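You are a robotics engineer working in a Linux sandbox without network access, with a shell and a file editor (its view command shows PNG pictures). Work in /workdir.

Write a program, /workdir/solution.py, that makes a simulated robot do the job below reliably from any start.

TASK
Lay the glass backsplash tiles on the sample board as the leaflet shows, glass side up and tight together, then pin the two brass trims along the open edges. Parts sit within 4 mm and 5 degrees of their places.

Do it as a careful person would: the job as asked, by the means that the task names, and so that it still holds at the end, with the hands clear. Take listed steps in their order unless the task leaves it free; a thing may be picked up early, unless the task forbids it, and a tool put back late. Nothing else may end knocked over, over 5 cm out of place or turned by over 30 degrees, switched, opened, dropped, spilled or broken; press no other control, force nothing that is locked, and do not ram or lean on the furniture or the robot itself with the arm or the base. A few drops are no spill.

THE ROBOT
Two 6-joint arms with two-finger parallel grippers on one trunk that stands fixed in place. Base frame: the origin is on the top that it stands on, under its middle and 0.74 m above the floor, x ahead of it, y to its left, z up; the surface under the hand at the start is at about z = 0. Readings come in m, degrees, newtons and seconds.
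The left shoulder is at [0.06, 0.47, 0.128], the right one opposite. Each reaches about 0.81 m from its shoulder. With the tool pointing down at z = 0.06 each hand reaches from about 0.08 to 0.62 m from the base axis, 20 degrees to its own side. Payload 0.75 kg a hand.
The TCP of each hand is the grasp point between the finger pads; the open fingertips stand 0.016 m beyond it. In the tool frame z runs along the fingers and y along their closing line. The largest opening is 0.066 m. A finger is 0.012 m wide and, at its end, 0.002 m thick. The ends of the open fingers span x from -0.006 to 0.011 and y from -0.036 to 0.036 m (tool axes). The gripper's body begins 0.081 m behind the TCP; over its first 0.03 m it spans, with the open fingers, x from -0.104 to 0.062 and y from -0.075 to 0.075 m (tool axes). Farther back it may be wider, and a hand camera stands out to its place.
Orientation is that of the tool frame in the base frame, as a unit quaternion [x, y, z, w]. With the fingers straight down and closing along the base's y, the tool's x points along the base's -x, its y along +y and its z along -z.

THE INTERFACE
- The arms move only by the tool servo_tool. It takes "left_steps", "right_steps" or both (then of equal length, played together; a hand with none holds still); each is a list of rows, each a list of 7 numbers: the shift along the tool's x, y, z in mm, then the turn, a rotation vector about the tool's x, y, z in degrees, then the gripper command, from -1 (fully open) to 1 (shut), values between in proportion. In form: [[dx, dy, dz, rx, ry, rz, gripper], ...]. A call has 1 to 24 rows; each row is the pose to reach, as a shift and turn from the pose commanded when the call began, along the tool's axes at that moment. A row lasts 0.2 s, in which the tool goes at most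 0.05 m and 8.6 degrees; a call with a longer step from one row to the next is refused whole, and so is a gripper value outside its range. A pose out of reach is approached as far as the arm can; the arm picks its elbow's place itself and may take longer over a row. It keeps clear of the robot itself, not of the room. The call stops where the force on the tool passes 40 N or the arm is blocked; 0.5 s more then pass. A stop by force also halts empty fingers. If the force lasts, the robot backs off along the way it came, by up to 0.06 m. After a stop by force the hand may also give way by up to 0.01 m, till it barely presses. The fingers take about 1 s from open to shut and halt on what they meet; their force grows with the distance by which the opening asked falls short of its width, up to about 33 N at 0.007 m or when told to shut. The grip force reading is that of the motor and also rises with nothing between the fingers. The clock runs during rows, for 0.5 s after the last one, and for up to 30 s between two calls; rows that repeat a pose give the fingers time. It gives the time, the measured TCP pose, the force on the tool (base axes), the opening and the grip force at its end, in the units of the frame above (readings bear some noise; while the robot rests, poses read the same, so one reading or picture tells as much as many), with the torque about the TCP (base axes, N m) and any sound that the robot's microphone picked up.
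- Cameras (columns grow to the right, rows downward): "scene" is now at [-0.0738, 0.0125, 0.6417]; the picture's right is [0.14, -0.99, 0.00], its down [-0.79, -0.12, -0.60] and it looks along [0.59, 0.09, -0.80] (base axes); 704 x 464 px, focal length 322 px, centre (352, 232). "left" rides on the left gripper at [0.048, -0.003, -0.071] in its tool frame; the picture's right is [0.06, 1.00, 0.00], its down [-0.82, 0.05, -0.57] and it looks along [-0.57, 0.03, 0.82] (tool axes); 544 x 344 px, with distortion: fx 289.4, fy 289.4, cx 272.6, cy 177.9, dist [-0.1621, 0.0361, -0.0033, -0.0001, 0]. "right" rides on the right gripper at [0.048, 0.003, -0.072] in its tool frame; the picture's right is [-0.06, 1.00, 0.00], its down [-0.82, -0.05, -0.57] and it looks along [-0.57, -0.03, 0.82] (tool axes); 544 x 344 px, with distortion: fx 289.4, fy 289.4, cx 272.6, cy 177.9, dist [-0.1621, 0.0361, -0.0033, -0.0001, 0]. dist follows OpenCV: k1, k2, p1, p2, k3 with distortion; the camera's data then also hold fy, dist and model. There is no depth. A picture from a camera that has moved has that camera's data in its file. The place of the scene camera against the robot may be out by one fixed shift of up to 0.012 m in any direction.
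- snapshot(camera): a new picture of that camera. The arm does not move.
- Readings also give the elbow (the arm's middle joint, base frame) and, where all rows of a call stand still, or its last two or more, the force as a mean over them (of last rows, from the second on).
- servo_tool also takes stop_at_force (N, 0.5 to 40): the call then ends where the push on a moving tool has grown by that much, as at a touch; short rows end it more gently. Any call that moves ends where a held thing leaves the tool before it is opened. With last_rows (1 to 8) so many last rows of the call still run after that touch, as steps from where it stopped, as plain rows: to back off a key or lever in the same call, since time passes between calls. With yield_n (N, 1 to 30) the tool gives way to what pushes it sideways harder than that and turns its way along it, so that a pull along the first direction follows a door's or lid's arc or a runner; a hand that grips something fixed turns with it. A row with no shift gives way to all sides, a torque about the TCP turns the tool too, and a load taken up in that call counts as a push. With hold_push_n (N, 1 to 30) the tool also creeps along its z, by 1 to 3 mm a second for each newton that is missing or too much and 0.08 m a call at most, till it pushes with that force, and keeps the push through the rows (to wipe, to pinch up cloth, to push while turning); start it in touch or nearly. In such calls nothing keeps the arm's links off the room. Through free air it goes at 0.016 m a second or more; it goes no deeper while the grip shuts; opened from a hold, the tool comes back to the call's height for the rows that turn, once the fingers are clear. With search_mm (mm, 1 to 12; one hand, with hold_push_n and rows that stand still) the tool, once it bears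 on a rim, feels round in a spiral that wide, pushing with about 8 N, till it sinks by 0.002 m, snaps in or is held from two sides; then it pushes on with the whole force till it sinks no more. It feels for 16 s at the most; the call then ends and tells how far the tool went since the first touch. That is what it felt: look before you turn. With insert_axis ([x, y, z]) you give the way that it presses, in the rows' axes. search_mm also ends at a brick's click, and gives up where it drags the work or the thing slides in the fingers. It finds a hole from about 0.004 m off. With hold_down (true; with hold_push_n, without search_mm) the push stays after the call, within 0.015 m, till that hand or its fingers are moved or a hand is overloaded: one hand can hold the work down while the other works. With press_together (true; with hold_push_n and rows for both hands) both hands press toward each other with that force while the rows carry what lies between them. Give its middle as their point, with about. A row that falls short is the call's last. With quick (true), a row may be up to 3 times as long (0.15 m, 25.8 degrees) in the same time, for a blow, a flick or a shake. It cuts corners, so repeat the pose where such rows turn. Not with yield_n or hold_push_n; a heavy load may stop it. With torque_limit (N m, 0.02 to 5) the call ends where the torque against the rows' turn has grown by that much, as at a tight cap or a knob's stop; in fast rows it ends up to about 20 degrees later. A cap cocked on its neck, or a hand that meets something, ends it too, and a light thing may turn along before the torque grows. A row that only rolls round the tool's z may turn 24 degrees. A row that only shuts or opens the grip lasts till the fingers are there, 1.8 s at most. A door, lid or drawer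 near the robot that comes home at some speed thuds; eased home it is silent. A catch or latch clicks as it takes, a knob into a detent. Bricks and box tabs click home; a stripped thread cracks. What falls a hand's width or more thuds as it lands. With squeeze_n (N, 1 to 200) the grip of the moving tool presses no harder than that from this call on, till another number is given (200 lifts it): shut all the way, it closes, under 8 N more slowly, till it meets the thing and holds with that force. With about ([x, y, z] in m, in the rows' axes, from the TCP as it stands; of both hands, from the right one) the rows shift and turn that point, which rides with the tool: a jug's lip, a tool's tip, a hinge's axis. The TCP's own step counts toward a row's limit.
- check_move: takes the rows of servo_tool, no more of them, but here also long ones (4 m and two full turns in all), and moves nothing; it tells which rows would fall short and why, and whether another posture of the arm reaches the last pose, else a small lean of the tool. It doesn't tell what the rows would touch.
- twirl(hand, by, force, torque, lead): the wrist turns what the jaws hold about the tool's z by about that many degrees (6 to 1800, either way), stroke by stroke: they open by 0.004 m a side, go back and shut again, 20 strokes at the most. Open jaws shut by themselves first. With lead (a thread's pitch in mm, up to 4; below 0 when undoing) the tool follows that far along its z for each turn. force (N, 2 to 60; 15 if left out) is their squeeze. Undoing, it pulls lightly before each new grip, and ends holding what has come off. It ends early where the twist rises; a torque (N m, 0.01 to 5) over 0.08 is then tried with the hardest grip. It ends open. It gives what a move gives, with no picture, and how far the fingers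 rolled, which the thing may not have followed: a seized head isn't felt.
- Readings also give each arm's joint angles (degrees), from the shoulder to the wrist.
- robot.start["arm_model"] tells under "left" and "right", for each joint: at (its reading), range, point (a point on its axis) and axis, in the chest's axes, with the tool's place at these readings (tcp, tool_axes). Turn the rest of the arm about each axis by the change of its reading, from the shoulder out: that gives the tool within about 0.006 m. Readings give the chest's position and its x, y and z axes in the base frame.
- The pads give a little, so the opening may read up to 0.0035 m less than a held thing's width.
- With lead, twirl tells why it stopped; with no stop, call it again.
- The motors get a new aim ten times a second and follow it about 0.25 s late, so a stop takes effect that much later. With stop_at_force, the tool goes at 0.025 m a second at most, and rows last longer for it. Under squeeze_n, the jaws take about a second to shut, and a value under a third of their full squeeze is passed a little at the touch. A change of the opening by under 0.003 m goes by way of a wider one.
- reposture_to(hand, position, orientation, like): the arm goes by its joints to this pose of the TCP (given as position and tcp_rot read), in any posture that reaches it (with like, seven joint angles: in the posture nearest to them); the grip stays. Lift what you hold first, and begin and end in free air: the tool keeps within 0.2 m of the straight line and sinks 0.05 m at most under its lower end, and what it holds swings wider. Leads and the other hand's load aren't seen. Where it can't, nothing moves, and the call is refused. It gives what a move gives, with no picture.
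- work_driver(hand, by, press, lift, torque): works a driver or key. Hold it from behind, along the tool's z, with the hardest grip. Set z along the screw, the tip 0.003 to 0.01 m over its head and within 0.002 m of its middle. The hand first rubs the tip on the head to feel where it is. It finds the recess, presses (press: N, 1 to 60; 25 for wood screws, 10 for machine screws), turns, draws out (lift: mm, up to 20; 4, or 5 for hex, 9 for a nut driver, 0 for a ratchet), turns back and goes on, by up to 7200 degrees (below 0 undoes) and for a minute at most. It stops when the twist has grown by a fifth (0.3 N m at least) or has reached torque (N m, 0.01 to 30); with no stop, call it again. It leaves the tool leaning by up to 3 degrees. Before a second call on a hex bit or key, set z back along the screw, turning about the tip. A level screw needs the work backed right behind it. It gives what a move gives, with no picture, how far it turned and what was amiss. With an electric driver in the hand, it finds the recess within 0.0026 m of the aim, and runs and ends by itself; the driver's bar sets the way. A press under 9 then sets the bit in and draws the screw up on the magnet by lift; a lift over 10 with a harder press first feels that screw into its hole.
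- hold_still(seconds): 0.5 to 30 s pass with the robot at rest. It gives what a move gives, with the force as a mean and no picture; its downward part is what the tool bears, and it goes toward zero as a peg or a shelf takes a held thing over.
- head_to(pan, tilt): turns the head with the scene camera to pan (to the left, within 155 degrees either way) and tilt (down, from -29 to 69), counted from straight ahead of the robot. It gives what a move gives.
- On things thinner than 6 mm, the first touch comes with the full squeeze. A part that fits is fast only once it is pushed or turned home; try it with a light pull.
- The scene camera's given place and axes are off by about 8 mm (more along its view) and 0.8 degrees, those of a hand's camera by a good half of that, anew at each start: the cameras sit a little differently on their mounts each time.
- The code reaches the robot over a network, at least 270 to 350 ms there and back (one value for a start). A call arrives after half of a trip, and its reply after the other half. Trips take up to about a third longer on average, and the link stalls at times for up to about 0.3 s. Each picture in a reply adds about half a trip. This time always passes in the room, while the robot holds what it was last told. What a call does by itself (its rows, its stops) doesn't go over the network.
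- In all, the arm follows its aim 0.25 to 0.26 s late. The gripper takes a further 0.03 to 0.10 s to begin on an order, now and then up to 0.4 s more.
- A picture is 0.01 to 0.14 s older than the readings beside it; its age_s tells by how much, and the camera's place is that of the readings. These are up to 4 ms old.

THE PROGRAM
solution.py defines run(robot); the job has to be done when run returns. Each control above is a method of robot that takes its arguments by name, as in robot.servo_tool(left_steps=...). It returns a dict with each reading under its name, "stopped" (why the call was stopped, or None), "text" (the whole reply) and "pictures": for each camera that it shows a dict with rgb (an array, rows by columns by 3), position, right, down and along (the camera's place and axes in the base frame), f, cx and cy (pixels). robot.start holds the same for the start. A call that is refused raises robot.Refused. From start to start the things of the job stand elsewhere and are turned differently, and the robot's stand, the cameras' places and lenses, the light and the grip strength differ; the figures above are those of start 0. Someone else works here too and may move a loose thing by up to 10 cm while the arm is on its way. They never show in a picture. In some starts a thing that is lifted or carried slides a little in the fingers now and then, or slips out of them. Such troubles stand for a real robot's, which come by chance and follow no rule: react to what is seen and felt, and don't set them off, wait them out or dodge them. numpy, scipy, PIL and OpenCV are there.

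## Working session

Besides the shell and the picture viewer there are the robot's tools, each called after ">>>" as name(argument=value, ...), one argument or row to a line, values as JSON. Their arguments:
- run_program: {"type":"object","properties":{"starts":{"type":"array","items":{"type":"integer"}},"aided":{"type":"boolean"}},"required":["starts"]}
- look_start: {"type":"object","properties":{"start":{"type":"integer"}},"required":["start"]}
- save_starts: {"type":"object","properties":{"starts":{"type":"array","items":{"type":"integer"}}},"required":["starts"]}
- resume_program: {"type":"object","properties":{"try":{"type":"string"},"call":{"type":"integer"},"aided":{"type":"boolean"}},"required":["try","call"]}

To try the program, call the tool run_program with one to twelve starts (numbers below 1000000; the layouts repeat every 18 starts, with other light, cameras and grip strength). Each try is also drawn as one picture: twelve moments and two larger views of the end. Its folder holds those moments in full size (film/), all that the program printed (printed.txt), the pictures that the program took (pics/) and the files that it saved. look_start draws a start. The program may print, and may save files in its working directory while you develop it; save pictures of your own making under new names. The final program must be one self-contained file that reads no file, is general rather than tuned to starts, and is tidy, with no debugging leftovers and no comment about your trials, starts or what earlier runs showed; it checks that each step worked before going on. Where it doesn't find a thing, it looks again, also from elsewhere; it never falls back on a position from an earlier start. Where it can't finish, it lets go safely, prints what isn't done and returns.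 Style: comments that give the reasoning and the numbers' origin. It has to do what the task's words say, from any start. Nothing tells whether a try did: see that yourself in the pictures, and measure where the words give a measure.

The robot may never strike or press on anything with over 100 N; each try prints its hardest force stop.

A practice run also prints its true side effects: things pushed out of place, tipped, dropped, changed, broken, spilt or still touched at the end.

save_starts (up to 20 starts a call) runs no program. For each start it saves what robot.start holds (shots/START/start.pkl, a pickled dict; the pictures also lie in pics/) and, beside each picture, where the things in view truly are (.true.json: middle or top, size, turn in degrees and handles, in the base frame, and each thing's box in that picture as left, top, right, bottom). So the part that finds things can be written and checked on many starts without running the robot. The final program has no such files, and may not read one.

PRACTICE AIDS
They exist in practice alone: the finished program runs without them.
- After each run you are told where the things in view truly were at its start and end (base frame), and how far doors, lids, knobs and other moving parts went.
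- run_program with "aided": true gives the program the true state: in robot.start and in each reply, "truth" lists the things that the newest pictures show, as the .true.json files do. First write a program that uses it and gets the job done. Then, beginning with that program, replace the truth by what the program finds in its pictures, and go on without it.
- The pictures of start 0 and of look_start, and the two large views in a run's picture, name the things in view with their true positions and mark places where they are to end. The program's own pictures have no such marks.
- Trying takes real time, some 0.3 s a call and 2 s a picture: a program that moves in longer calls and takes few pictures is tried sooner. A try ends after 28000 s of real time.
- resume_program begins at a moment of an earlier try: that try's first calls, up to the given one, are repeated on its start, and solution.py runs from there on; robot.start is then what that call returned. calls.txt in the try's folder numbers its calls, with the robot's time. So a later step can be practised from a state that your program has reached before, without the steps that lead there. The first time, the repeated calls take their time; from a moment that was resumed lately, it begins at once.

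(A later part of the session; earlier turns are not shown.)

View /workdir/runs/039_start123/film.png

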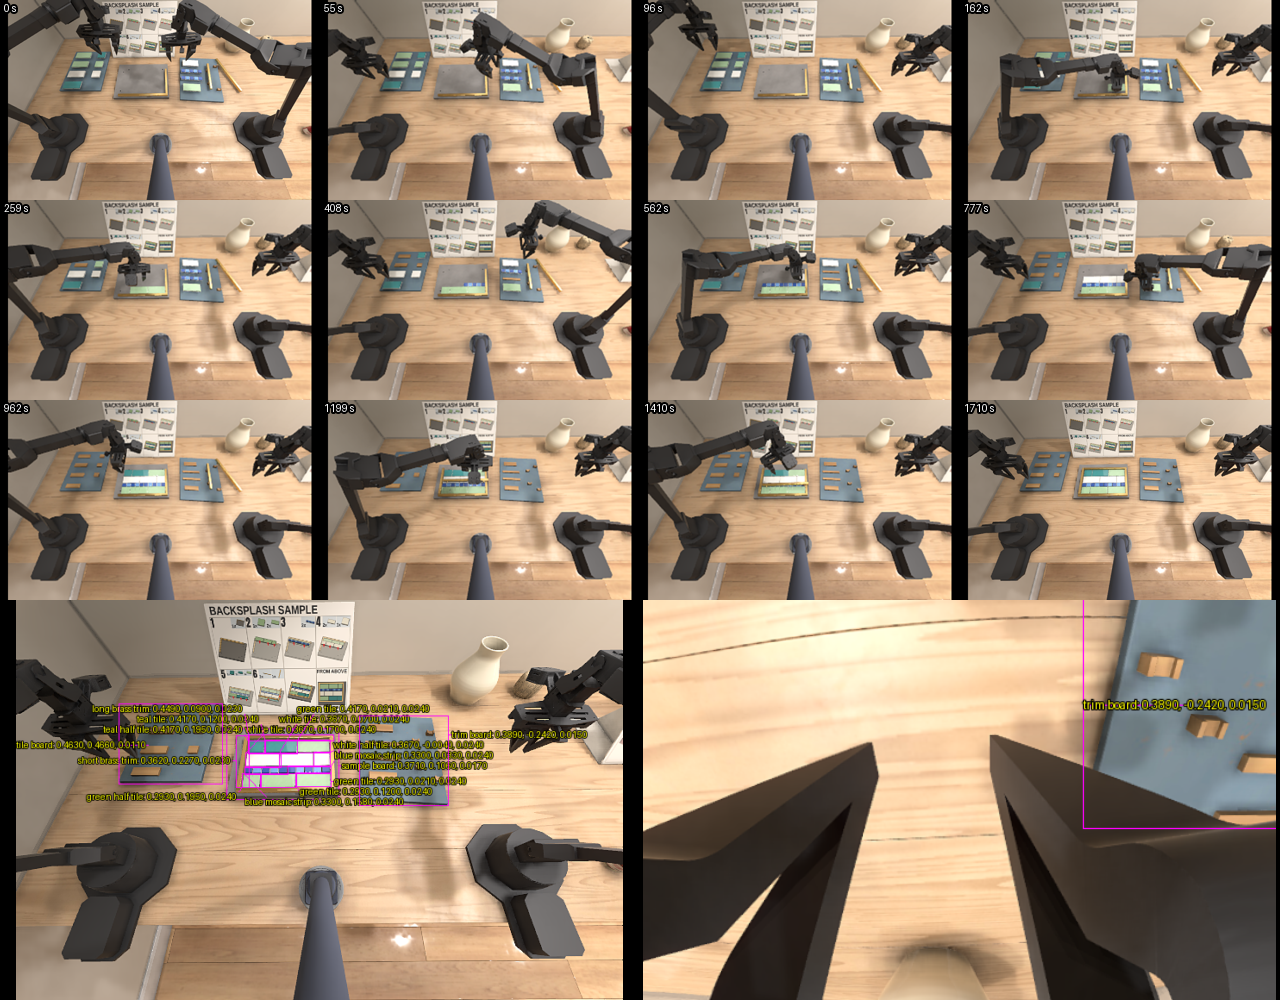

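View /workdir/runs/039_start121/film.png

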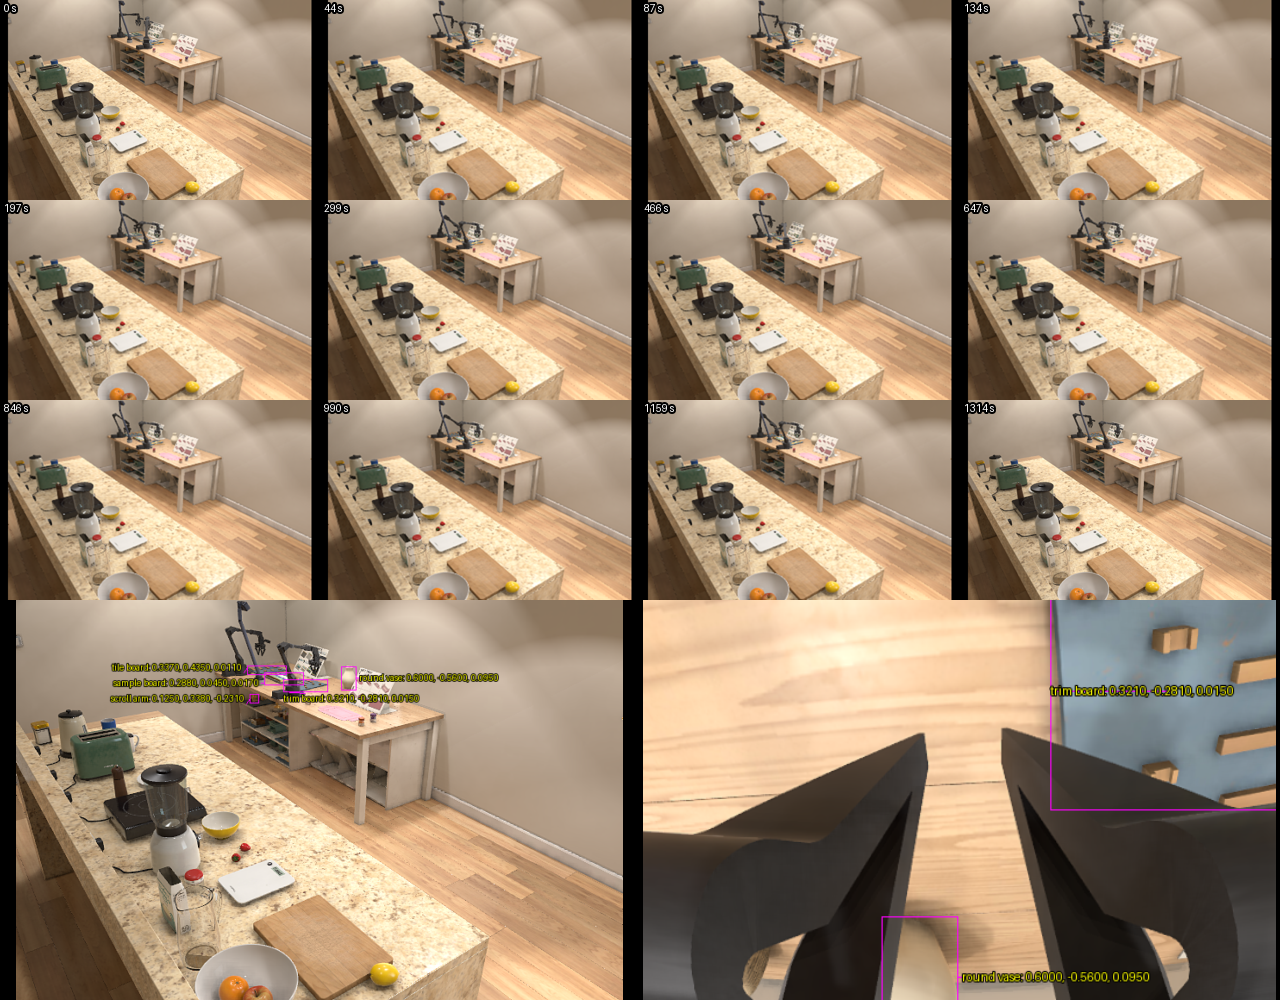

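```bash
cd /workdir; cat dev/pics.py; ls runs/039_start123/pics | grep png | awk -F_ '$1>=560' | tr '\n' ' '; cat src/p7_job.py
```

```text
# pics.py RUN lo hi [cols] [scale]: sheet of a run's saved pictures numbered lo..hi
import glob,sys,cv2,numpy as np,os
r=glob.glob('/workdir/runs/*'+sys.argv[1])[-1];lo,hi=int(sys.argv[2]),int(sys.argv[3]);cols=int(sys.argv[4]) if len(sys.argv)>4 else 3;s=float(sys.argv[5]) if len(sys.argv)>5 else 1
n=lambda f:int(os.path.basename(f).split('_')[0]);ims=[]
for f in sorted(glob.glob(r+'/pics/*.png'),key=n):
    if lo<=n(f)<=hi and 'scene' not in f:
        im=cv2.resize(np.ascontiguousarray(cv2.imread(f)[::-1,::-1]),None,fx=s,fy=s,interpolation=cv2.INTER_AREA);cv2.putText(im,os.path.basename(f)[:-4],(5,im.shape[0]-8),0,.6,(0,0,255),2);ims.append(im)
while len(ims)%cols: ims.append(ims[0]*0)
cv2.imwrite('/workdir/v/a.png',np.vstack([np.hstack(ims[i:i+cols]) for i in range(0,len(ims),cols)]));print(len(ims))
563_left.png 565_left.png 568_left.png 571_left.png 573_left.png 576_left.png 578_left.png 580_left.png 582_left.png 590_left.png 592_left.png 594_left.png 597_left.png 599_left.png 603_left.png 605_left.png 607_left.png 613_left.png 615_left.png 617_left.png 619_left.png 621_left.png 623_left.png 629_left.png 631_left.png 633_left.png 636_left.png 639_left.png 642_left.png 644_left.png 646_left.png 648_left.png 650_left.png 656_left.png 658_left.png 660_left.png 663_left.png 665_left.png 670_left.png 672_left.png 674_left.png 678_left.png 680_left.png 683_left.png 685_left.png 687_left.png 693_left.png 695_left.png 697_left.png 699_left.png 702_left.png 704_left.png 707_left.png 709_left.png 711_left.png 713_left.png 719_left.png 721_left.png 723_left.png 726_left.png 728_left.png 731_left.png 733_left.png 738_left.png 740_left.png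 742_left.png 744_left.png 747_left.png 752_right.png 754_right.png 756_right.png 761_right.png 763_left.png 765_left.png 773_left.png 777_left.png 779_left.png 781_left.png 788_left.png 795_left.png 806_left.png 808_left.png 813_left.png # ---------------------------------------------------------------------------
# Handling parts
# ---------------------------------------------------------------------------

RELAY_COST = 4.0
DRAG_FORCE = 3.0  # the robot adds some newtons for friction; a tile follows the fingertips from about 4 N on


class Missing(Trouble):
    """A part isn't where it was taken to be."""

    def __init__(self, kind, place):
        super().__init__(f"the {kind.name} is no longer at {np.round(place, 3)}")
        self.kind, self.place = kind, place


class Handler(Bench):
    """Picks parts up and gets them into the hand that can reach their place."""

    def arm(self, side):
        return self.arms[list(SIDES).index(side)]

    def grips_at(self, kind, place):
        return grips(self.room, self.arms, kind, self.board.pose @ place, crosswise=False)

    def relay(self, kind, first, last):
        """The best place to set a part down for another grip: cost, first grip and pose on the board."""
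        best = math.inf, None, None
        among = [grip for each in (first, last) for grip in sorted(each, key=lambda grip: each[grip][0])[:8]]
        for extra, place in resting_places(kind, self.laid):
            middle = grips(self.room, self.arms, kind, self.board.pose @ place, among=among)
            cost, grip = cheapest(first, middle)
            cost += RELAY_COST + extra + cheapest(middle, last)[0]
            if cost < best[0]:
                best = cost, grip, inverse(self.board.pose) @ middle[grip][1]
        return best

    def fetch(self, kind, place):
        """Gets a part in hand for a place on the board. Returns the arm and that place, turned to suit the grip."""
        for _ in range(8):
            self.find(kind)
            # A part that has gone astray may lie on others or in the way, so it goes first.
            parts = [part for part in self.stock(kind) if part.astray][:1] or self.stock(kind)
            if not parts:
                raise Trouble(f"no {kind.name} was found")
            if parts[0].astray and self.make_room(parts[0]):
                continue
            if not face_up(parts[0].pose):
                self.turn_over(parts[0])
                continue
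            choices = [(part, grips(self.room, self.arms, kind, part.pose, raised=part.raised, obstacles=self.obstacles(part))) for part in parts]
            last = self.grips_at(kind, place)
            plans = [(*cheapest(first, last), None, part, first) for part, first in choices]
            if min(plan[0] for plan in plans) > RELAY_COST + 2:
                plans += [(*self.relay(kind, first, last), part, first) for part, first in choices if first]
            cost, grip, resting, part, first = min(plans, key=lambda plan: plan[0])
            if cost == math.inf:
                self.loose.remove(part)
                raise Trouble(f"no hand can bring the {kind.name} to its place")
            arm, part.pose = self.arm(grip.side), first[grip][1]
            hand = part.pose @ grip_pose(kind, grip.lean, grip.along)
            if self.pick(arm, part, inverse(part.pose) @ (self.room.eased(arm, hand) if part.raised else hand)):
                if resting is None:
                    return arm, inverse(self.board.pose) @ last[grip][1]
                self.set_down(arm, resting)
        raise Trouble(f"the {kind.name} didn't get into the right hand")

    def make_room(self, part):
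        """Drags a part aside with the fingertips, if that is worth it for a better grip. Returns whether it did."""
        roll, kind = as_it_lies(part.kind, part.pose)
        pose, obstacles = part.pose @ roll, self.obstacles(part)
        here = grips(self.room, self.arms, kind, pose, obstacles=obstacles)
        limit = cheapest({grip: here[grip] for grip in here if abs(grip.along) < 30 * MM})[0]
        offsets = [each for each in drags(self.room, self.arms, kind, pose, obstacles) if each[0] < limit] if limit > 2.5 else []
        for _, offset in sorted(offsets, key=lambda each: each[0])[:3]:
            ways = self.room.ranked([Way(extra + self.effort(arm, hand), arm, [hand, shift(*offset) @ hand], None)
                                     for arm in self.arms for extra, hand in touching_poses(kind, pose)], 1)
            if ways:
                self.drag(ways[0].arm, part, ways[0].hands[0], offset)
                return True
        return False

    def drag(self, arm, part, hand, offset):
        """Sets the fingertips on a part and draws it by an offset, then looks where it has got to."""
        before = part.pose[:3, 3]
        self.room.drags.append((before, offset / np.linalg.norm(offset)))
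        with self.room.wary(hand):
            if not part.follow(self.look(arm, above(hand)), part_shape(part.kind), PART_SLACK):
                raise Missing(part.kind, before)
            hand = shift(*part.pose[:3, 3] - before) @ hand
            # A part that lies askew may be a centimetre higher than it looks.
            arm.move(2 * MM, hand @ shift(z=-18 * MM), pressing=True)
            # The arm trails by 7 mm. On a leaning part the fingertips have to sink with its slope, or they lose their hold.
            roll, lying = as_it_lies(part.kind, part.pose)
            way, normal = offset * (1 + 7 * MM / np.linalg.norm(offset)), (part.pose @ roll)[:3, 2]
            lowest = apply(part.pose, box_corners(part_box(part.kind)))[:, 2].min() + lying.size[2]
            arm.wipe((*way[:2], max(-way @ normal / normal[2], lowest - hand[2, 3])), DRAG_FORCE)
        arm.move((above(arm.hand), CAREFUL_STEP))
        self.loose.remove(part)
        self.look_for(part.kind, before + 0.7 * offset)

    def turn_over(self, part):
        """Passes a part from hand to hand, and sets it on the board the right way up."""
        cost, giver, first, taker, second, meeting = plan_handover(self.room, self.arms, part, self.obstacles(part))
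        if cost == math.inf:
            raise Trouble(f"the hands can't turn the {part.kind.name} over")
        if not self.pick(giver, part, first):
            return
        self.go(giver, meeting @ inverse(giver.load.hold))
        giver.load.follow(giver.picture())
        # Each hand is unsure of its place by some millimetres, so the second one goes by its own pictures.
        held = Part(part.kind, giver.hand @ giver.load.hold, spread(4, 1.5))
        openings = {giver: giver.load.width + FINGER_PLAYS[0], taker: part.kind.size[1] + FINGER_PLAYS[0]}
        taker.opening = openings[taker]
        # Turned away from the light, white glass is darker than the room, so only its edges can count.
        shape = TileShape(part.kind._replace(colour=None)) if part.kind.colour == "white" else part_shape(part.kind)
        try:
            for back in (60 * MM, 20 * MM):
                self.go(taker, held.pose @ shift(z=back) @ second, alone=False)
                if not held.follow(taker.picture(), shape, PART_SLACK):
                    raise Trouble(f"the {taker.side} hand doesn't see the {part.kind.name} held out to it")
            taker.move((held.pose @ second, CAREFUL_STEP))
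            taker.reach(held.pose @ second, 2 * MM)
            hand = taker.hand
            taker.move(0.0, pressing=True)
            taker.load = Load(held, hand)
            if not taker.holding:
                taker.load = None
                raise Trouble(f"the {taker.side} hand missed the {part.kind.name}")
            giver.load = None
        finally:
            empty = taker if giver.load else giver
            empty.move(openings[empty], (empty.hand @ shift(z=-HOVER), CAREFUL_STEP))
        self.put_aside(taker)

    def pick(self, arm, part, grip):
        """Takes a part up. False, with nothing touched, if a close look calls for another plan."""
        with self.room.wary(part.pose @ grip):
            play = self.size_up(arm, part, grip)
            if play is None:
                return False
            # A last look from just over the part takes out the error that the way down has brought.
            arm.opening = np.abs(grip[:3, 1]) @ part.kind.size + play
            arm.move(shift(z=14 * MM) @ part.pose @ grip)
            if not part.follow(arm.picture(), part_shape(part.kind), spread(2, 1)):
                raise Missing(part.kind, part.pose[:3, 3])
            self.descend(arm, part.pose @ grip)
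            hand = arm.hand
            arm.move(0.0, pressing=True)
            self.loose.remove(part)
            arm.load = Load(part, hand)
            if not arm.holding:
                raise Trouble(f"the fingers shut to {arm.gap / MM:.0f} mm on the {part.kind.name}")
        arm.move((above(hand), CAREFUL_STEP))
        return True

    def size_up(self, arm, part, grip):
        """Looks at a part from over its grip. Returns the play for the fingers, or None if the grip won't do."""
        kind, planned = part.kind, finger_play(self.obstacles(part), part.kind, part.pose, grip)
        for _ in range(3):
            picture = self.look(arm, above(part.pose @ grip))
            if not part.follow(picture, part_shape(kind), PART_SLACK):
                raise Missing(kind, part.pose[:3, 3])
            if distance(arm.hand, above(part.pose @ grip)) < 12 * MM:
                break
        play = finger_play(self.obstacles(part), kind, part.pose, grip)
        if face_up(part.pose):
            seen, laid = looks(picture, kind, part.pose), not play and self.is_fixed(picture, kind, part.pose)
            # A part that has gone astray may well lie next to one of its colour.
            if laid or max(seen.shades.values()) < 0.15 or (seen.runs_on and part.rank[0] and not part.astray):
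                raise Missing(kind, part.pose[:3, 3])
            part.vote(seen.shades)
        if part.kind != kind or (planned and not play) or arm.solve(part.pose @ grip, SAFE_LEEWAY / 2) is None:
            return None
        return max(play, FINGER_PLAYS[-1])

    def descend(self, arm, goal):
        """Brings the fingertips the last bit down, and makes sure that they got there."""
        for _ in range(3):
            arm.move((goal, CAREFUL_STEP), pressing=True)
            miss = arm.hand[:3, 3] - goal[:3, 3]
            if miss[2] > 4.5 * MM or (miss[2] < 1.2 * MM and np.linalg.norm(miss[:2]) < 2.5 * MM):
                break
        if miss[2] > 3.5 * MM:
            raise Trouble(f"the {arm.side} fingers came down on something")

    def hover(self, arm, place):
        """Brings the held part over a place on the board, and sees how the two lie to each other."""
        for _ in range(3):
            picture = self.look(arm, above(self.board.pose @ place @ inverse(arm.load.hold)))
            arm.load.follow(picture)
            if self.follow_board(arm, picture):
                return
            before = self.board.pose
            self.locate_board()
            # With the board unmoved, it was only this view that showed too little of it.
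            if np.linalg.norm(apply(before, place[:3, 3]) - apply(self.board.pose, place[:3, 3])) < 6 * MM:
                return self.go(arm, above(self.board.pose @ place @ inverse(arm.load.hold)))
        raise Trouble("the board keeps moving")

    def approach(self, arm, hand):
        """Brings the empty hand over a pose on the board, and sees how the board lies from there."""
        if not self.follow_board(arm, self.look(arm, above(self.board.pose @ hand))):
            self.locate_board()
            self.go(arm, above(self.board.pose @ hand))

    def lower(self, arm, place):
        """Lowers the held part till it rests at a place on the board."""
        goal = self.board.pose @ shift(z=-1.5 * MM) @ place @ inverse(arm.load.hold)
        with self.room.wary(goal):
            arm.move(shift(z=24 * MM) @ goal, (goal, CAREFUL_STEP), pressing=True)
        # The soft joints may have left it hanging.
        gap = arm.hand[2, 3] - goal[2, 3]
        if gap > 2 * MM:
            arm.move((shift(z=-1 * MM) @ goal, SLIDE_STEP), pressing=True)
        if not arm.holding:
            raise Trouble(f"the {arm.load.kind.name} slipped out of the {arm.side} hand")

    def release(self, arm):
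        """Counts the held part as a loose one again, and returns it."""
        part = Part(arm.load.kind, arm.hand @ arm.load.hold, spread(1.5, 1), astray=True)
        part.votes, arm.load = arm.load.part.votes, None
        self.loose.append(part)
        return part

    def let_go(self, arm, play):
        """Opens by play and rises. Returns the part."""
        opening, hand, part = arm.load.width + play, arm.hand, self.release(arm)
        arm.move(opening, (above(hand), CAREFUL_STEP))
        return part

    def set_down(self, arm, place):
        self.hover(arm, place)
        self.lower(arm, place)
        self.let_go(arm, 12 * MM)

    def put_aside(self, arm):
        """Sets the held part down at the handiest free place on the board."""
        load = arm.load
        ways = self.room.ranked([Way(extra, arm, [self.board.pose @ spot @ turned @ inverse(load.hold)], spot @ turned)
                                 for extra, spot in resting_places(load.kind, self.laid) for turned in same_looks(GREEN)], 0)
        # A part that is held by its back or side can only go back to where it lay.
        if ways and load.hold[2, 2] < -0.7:
            return self.set_down(arm, ways[0].detail)
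        self.go(arm, above(load.taken_at))
        arm.move((load.taken_at, CAREFUL_STEP), pressing=True)
        self.let_go(arm, FINGER_PLAYS[1])


# ---------------------------------------------------------------------------
# Laying the tiles
# ---------------------------------------------------------------------------

UP, LEFT = np.array([0.0, 1, 0]), np.array([-1.0, 0, 0])
# A tile is set down this far out from its place: clear of its neighbour for all
# the hand's error, and with room for a finger between it and the row above.
SET_DOWN_OFFSET = np.array([9, -14, 0]) * MM
# A push aims this far past the place, for the hand's error, and adds a force
# that moves three tiles but not the board. A little of it holds the tile in its corner.
OVERSHOOT, PUSH_FORCE, CORNER_FORCE = 1.5 * MM, 3.0, 0.8
TIGHT, NEAR_ENOUGH = 1.1 * MM, 3 * MM
# From this far off, a tile is pushed to its place: it would be too near the row above for a grip.
SLIDING_RANGE = box_mm((-3, -24, -7), (200, 3, 5), None)


class Tiler(Handler):

    def lay_tile(self, slot):
        arm, place = self.fetch(slot.kind, shift(*SET_DOWN_OFFSET) @ slot.place)
        self.hover(arm, place)
        self.lower(arm, place)
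        against = self.board.pose @ shift(-SET_DOWN_OFFSET[0] - OVERSHOOT, 0, -0.5 * MM) @ place @ inverse(arm.load.hold)
        with self.room.wary(against):
            arm.move((against, SLIDE_STEP), force=self.board.pose[:3, :3] @ LEFT * PUSH_FORCE)
        # At ease again, the fingers won't jerk the tile as they open.
        arm.move((arm.hand, SLIDE_STEP), pressing=True)
        part = self.let_go(arm, 6 * MM)
        self.push(slot, UP, SET_DOWN_OFFSET * UP)
        self.loose.remove(part)
        self.laid.append(slot)

    def push(self, slot, direction, offset):
        """Pushes a tile that lies off its place by an offset home in one direction, with both fingertips."""
        aside = UP + LEFT - direction
        edge = (slot.place[:3, 3] - direction * slot.kind.size / 2 + aside * (offset @ aside)) * (1, 1, 0)

        def at(hand, back):
            return self.board.pose @ shift(*(edge - back * direction)) @ hand

        start = PUSH_RUN_UP - offset @ direction
        ways = self.room.ranked([Way(extra + self.effort(arm, at(hand, start)), arm, [at(hand, start), at(hand, 0)], hand)
                                 for arm in self.arms for extra, hand in pushing_poses(direction)], 1)
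        if not ways:
            raise Trouble(f"no hand reaches behind the {slot.kind.name}")
        _, arm, _, hand = ways[0]
        self.approach(arm, shift(*(edge - start * direction)) @ hand)
        # The fingers widen upward, so they stay 14 mm inside the tile's corners and thus off the rails.
        arm.opening = np.clip(np.abs(aside) @ slot.kind.size - 28 * MM, 7 * MM, 50 * MM)
        with self.room.wary(at(hand, start)):
            arm.move(shift(z=15 * MM) @ at(hand, start))
            self.descend(arm, at(hand, start))
            arm.move((at(hand, -OVERSHOOT), SLIDE_STEP), force=self.board.pose[:3, :3] @ (PUSH_FORCE * direction + CORNER_FORCE * aside))
        arm.move((at(hand, 6 * MM), SLIDE_STEP), (above(at(hand, 6 * MM)), CAREFUL_STEP))

    def inspect(self, slot):
        """How a laid part lies to its place, as a step in the board's axes; None if it isn't seen there."""
        others = [other for other in self.laid if other is not slot]
        for attempt in range(2):
            middle = apply(self.board.pose, slot.place[:3, 3])
            for arm, hand in itertools.islice(self.views(middle, 0.125), 2):
                picture = self.look(arm, hand)
                if self.board.follow(picture, board_shape(self.laid, with_tiles=False), BOARD_SLACK, self.covers()):
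                    fit = refit(picture, laid_shape(slot, others), self.board.pose @ slot.place,
                                spread(2, 2, 0.3, 0.2, 0.2, 1), spread(6, 6, 0, 0, 0, 5))
                    if fit:
                        step = to_step(inverse(self.board.pose @ slot.place) @ fit.pose)
                        return np.kron(np.eye(2), slot.place[:3, :3]) @ step
            if attempt == 0:
                self.locate_board()
        return None

    def tighten(self, slot):
        """Checks a laid tile, and pushes it again while one of its corners stands out."""
        for pushes in range(4):
            error = self.inspect(slot)
            if error is None or abs(error[5]) > 12 * DEG:
                self.laid = [other for other in self.laid if other is not slot]
                raise Missing(slot.kind, apply(self.board.pose, slot.place[:3, 3]))
            gap, direction = max(((-error[:3] @ direction + abs(error[5]) * side / 4, direction)
                                  for direction, side in zip((UP, LEFT), slot.kind.size)), key=lambda option: option[0])
            if gap < TIGHT + pushes * 0.4 * MM or pushes == 3:
                break
            self.push(slot, direction, -gap * direction)
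        if gap > NEAR_ENOUGH:
            raise Trouble(f"the {slot.kind.name} stays {gap / MM:.0f} mm from its place")

    def slide_in(self, slot):
        """Pushes home a tile that lies flat in line with its place. False if there is none."""
        for part, turned in itertools.product(self.stock(slot.kind), same_looks(slot.kind)):
            step = to_step(inverse(self.board.pose @ slot.place) @ part.pose @ turned)
            guided = slot.place[0, 3] + step[0] < HOLES[2, 0] - 8 * MM  # the row above ends there
            if guided and box_distance(SLIDING_RANGE, step[:3]) == 0 and np.linalg.norm(step[3:]) < 12 * DEG:
                self.push(slot, UP, step[:3])
                self.push(slot, LEFT, step[:3] * LEFT ** 2)
                self.loose.remove(part)
                self.laid.append(slot)
                return True
        return False

    def close_up(self, slot):
        """Pushes a finished row together again if later work has drawn out its last tile."""
        error = self.inspect(slot)
        if error is not None and error[0] > 2 * TIGHT:
            self.push(slot, LEFT, -error[0] * LEFT)

    def tile(self, slot, ends_row):
        if self.is_open(slot) and not self.slide_in(slot):
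            self.lay_tile(slot)
        self.tighten(slot)
        if ends_row:
            self.push(slot, LEFT, -NEAR_ENOUGH * LEFT)
            self.tighten(slot)
```

```bash
cd /workdir; export OMP_NUM_THREADS=1; ls runs/039_start121/pics | grep png | awk -F_ '$1>=700' | tr '\n' ' '; python3 dev/pics.py 039_start121 730 820 4 0.7; cp v/a.png v/b.png; python3 dev/pics.py 039_start123 576 747 7 0.5
```

```text
700_left.png 702_left.png 708_left.png 710_left.png 712_left.png 714_left.png 717_right.png 719_right.png 721_right.png 727_right.png 732_right.png 735_left.png 737_left.png 742_left.png 750_left.png 761_left.png 763_left.png 768_left.png 773_right.png 775_right.png 778_right.png 783_right.png 792_right.png 806_left.png 808_left.png 813_left.png 16
63
```

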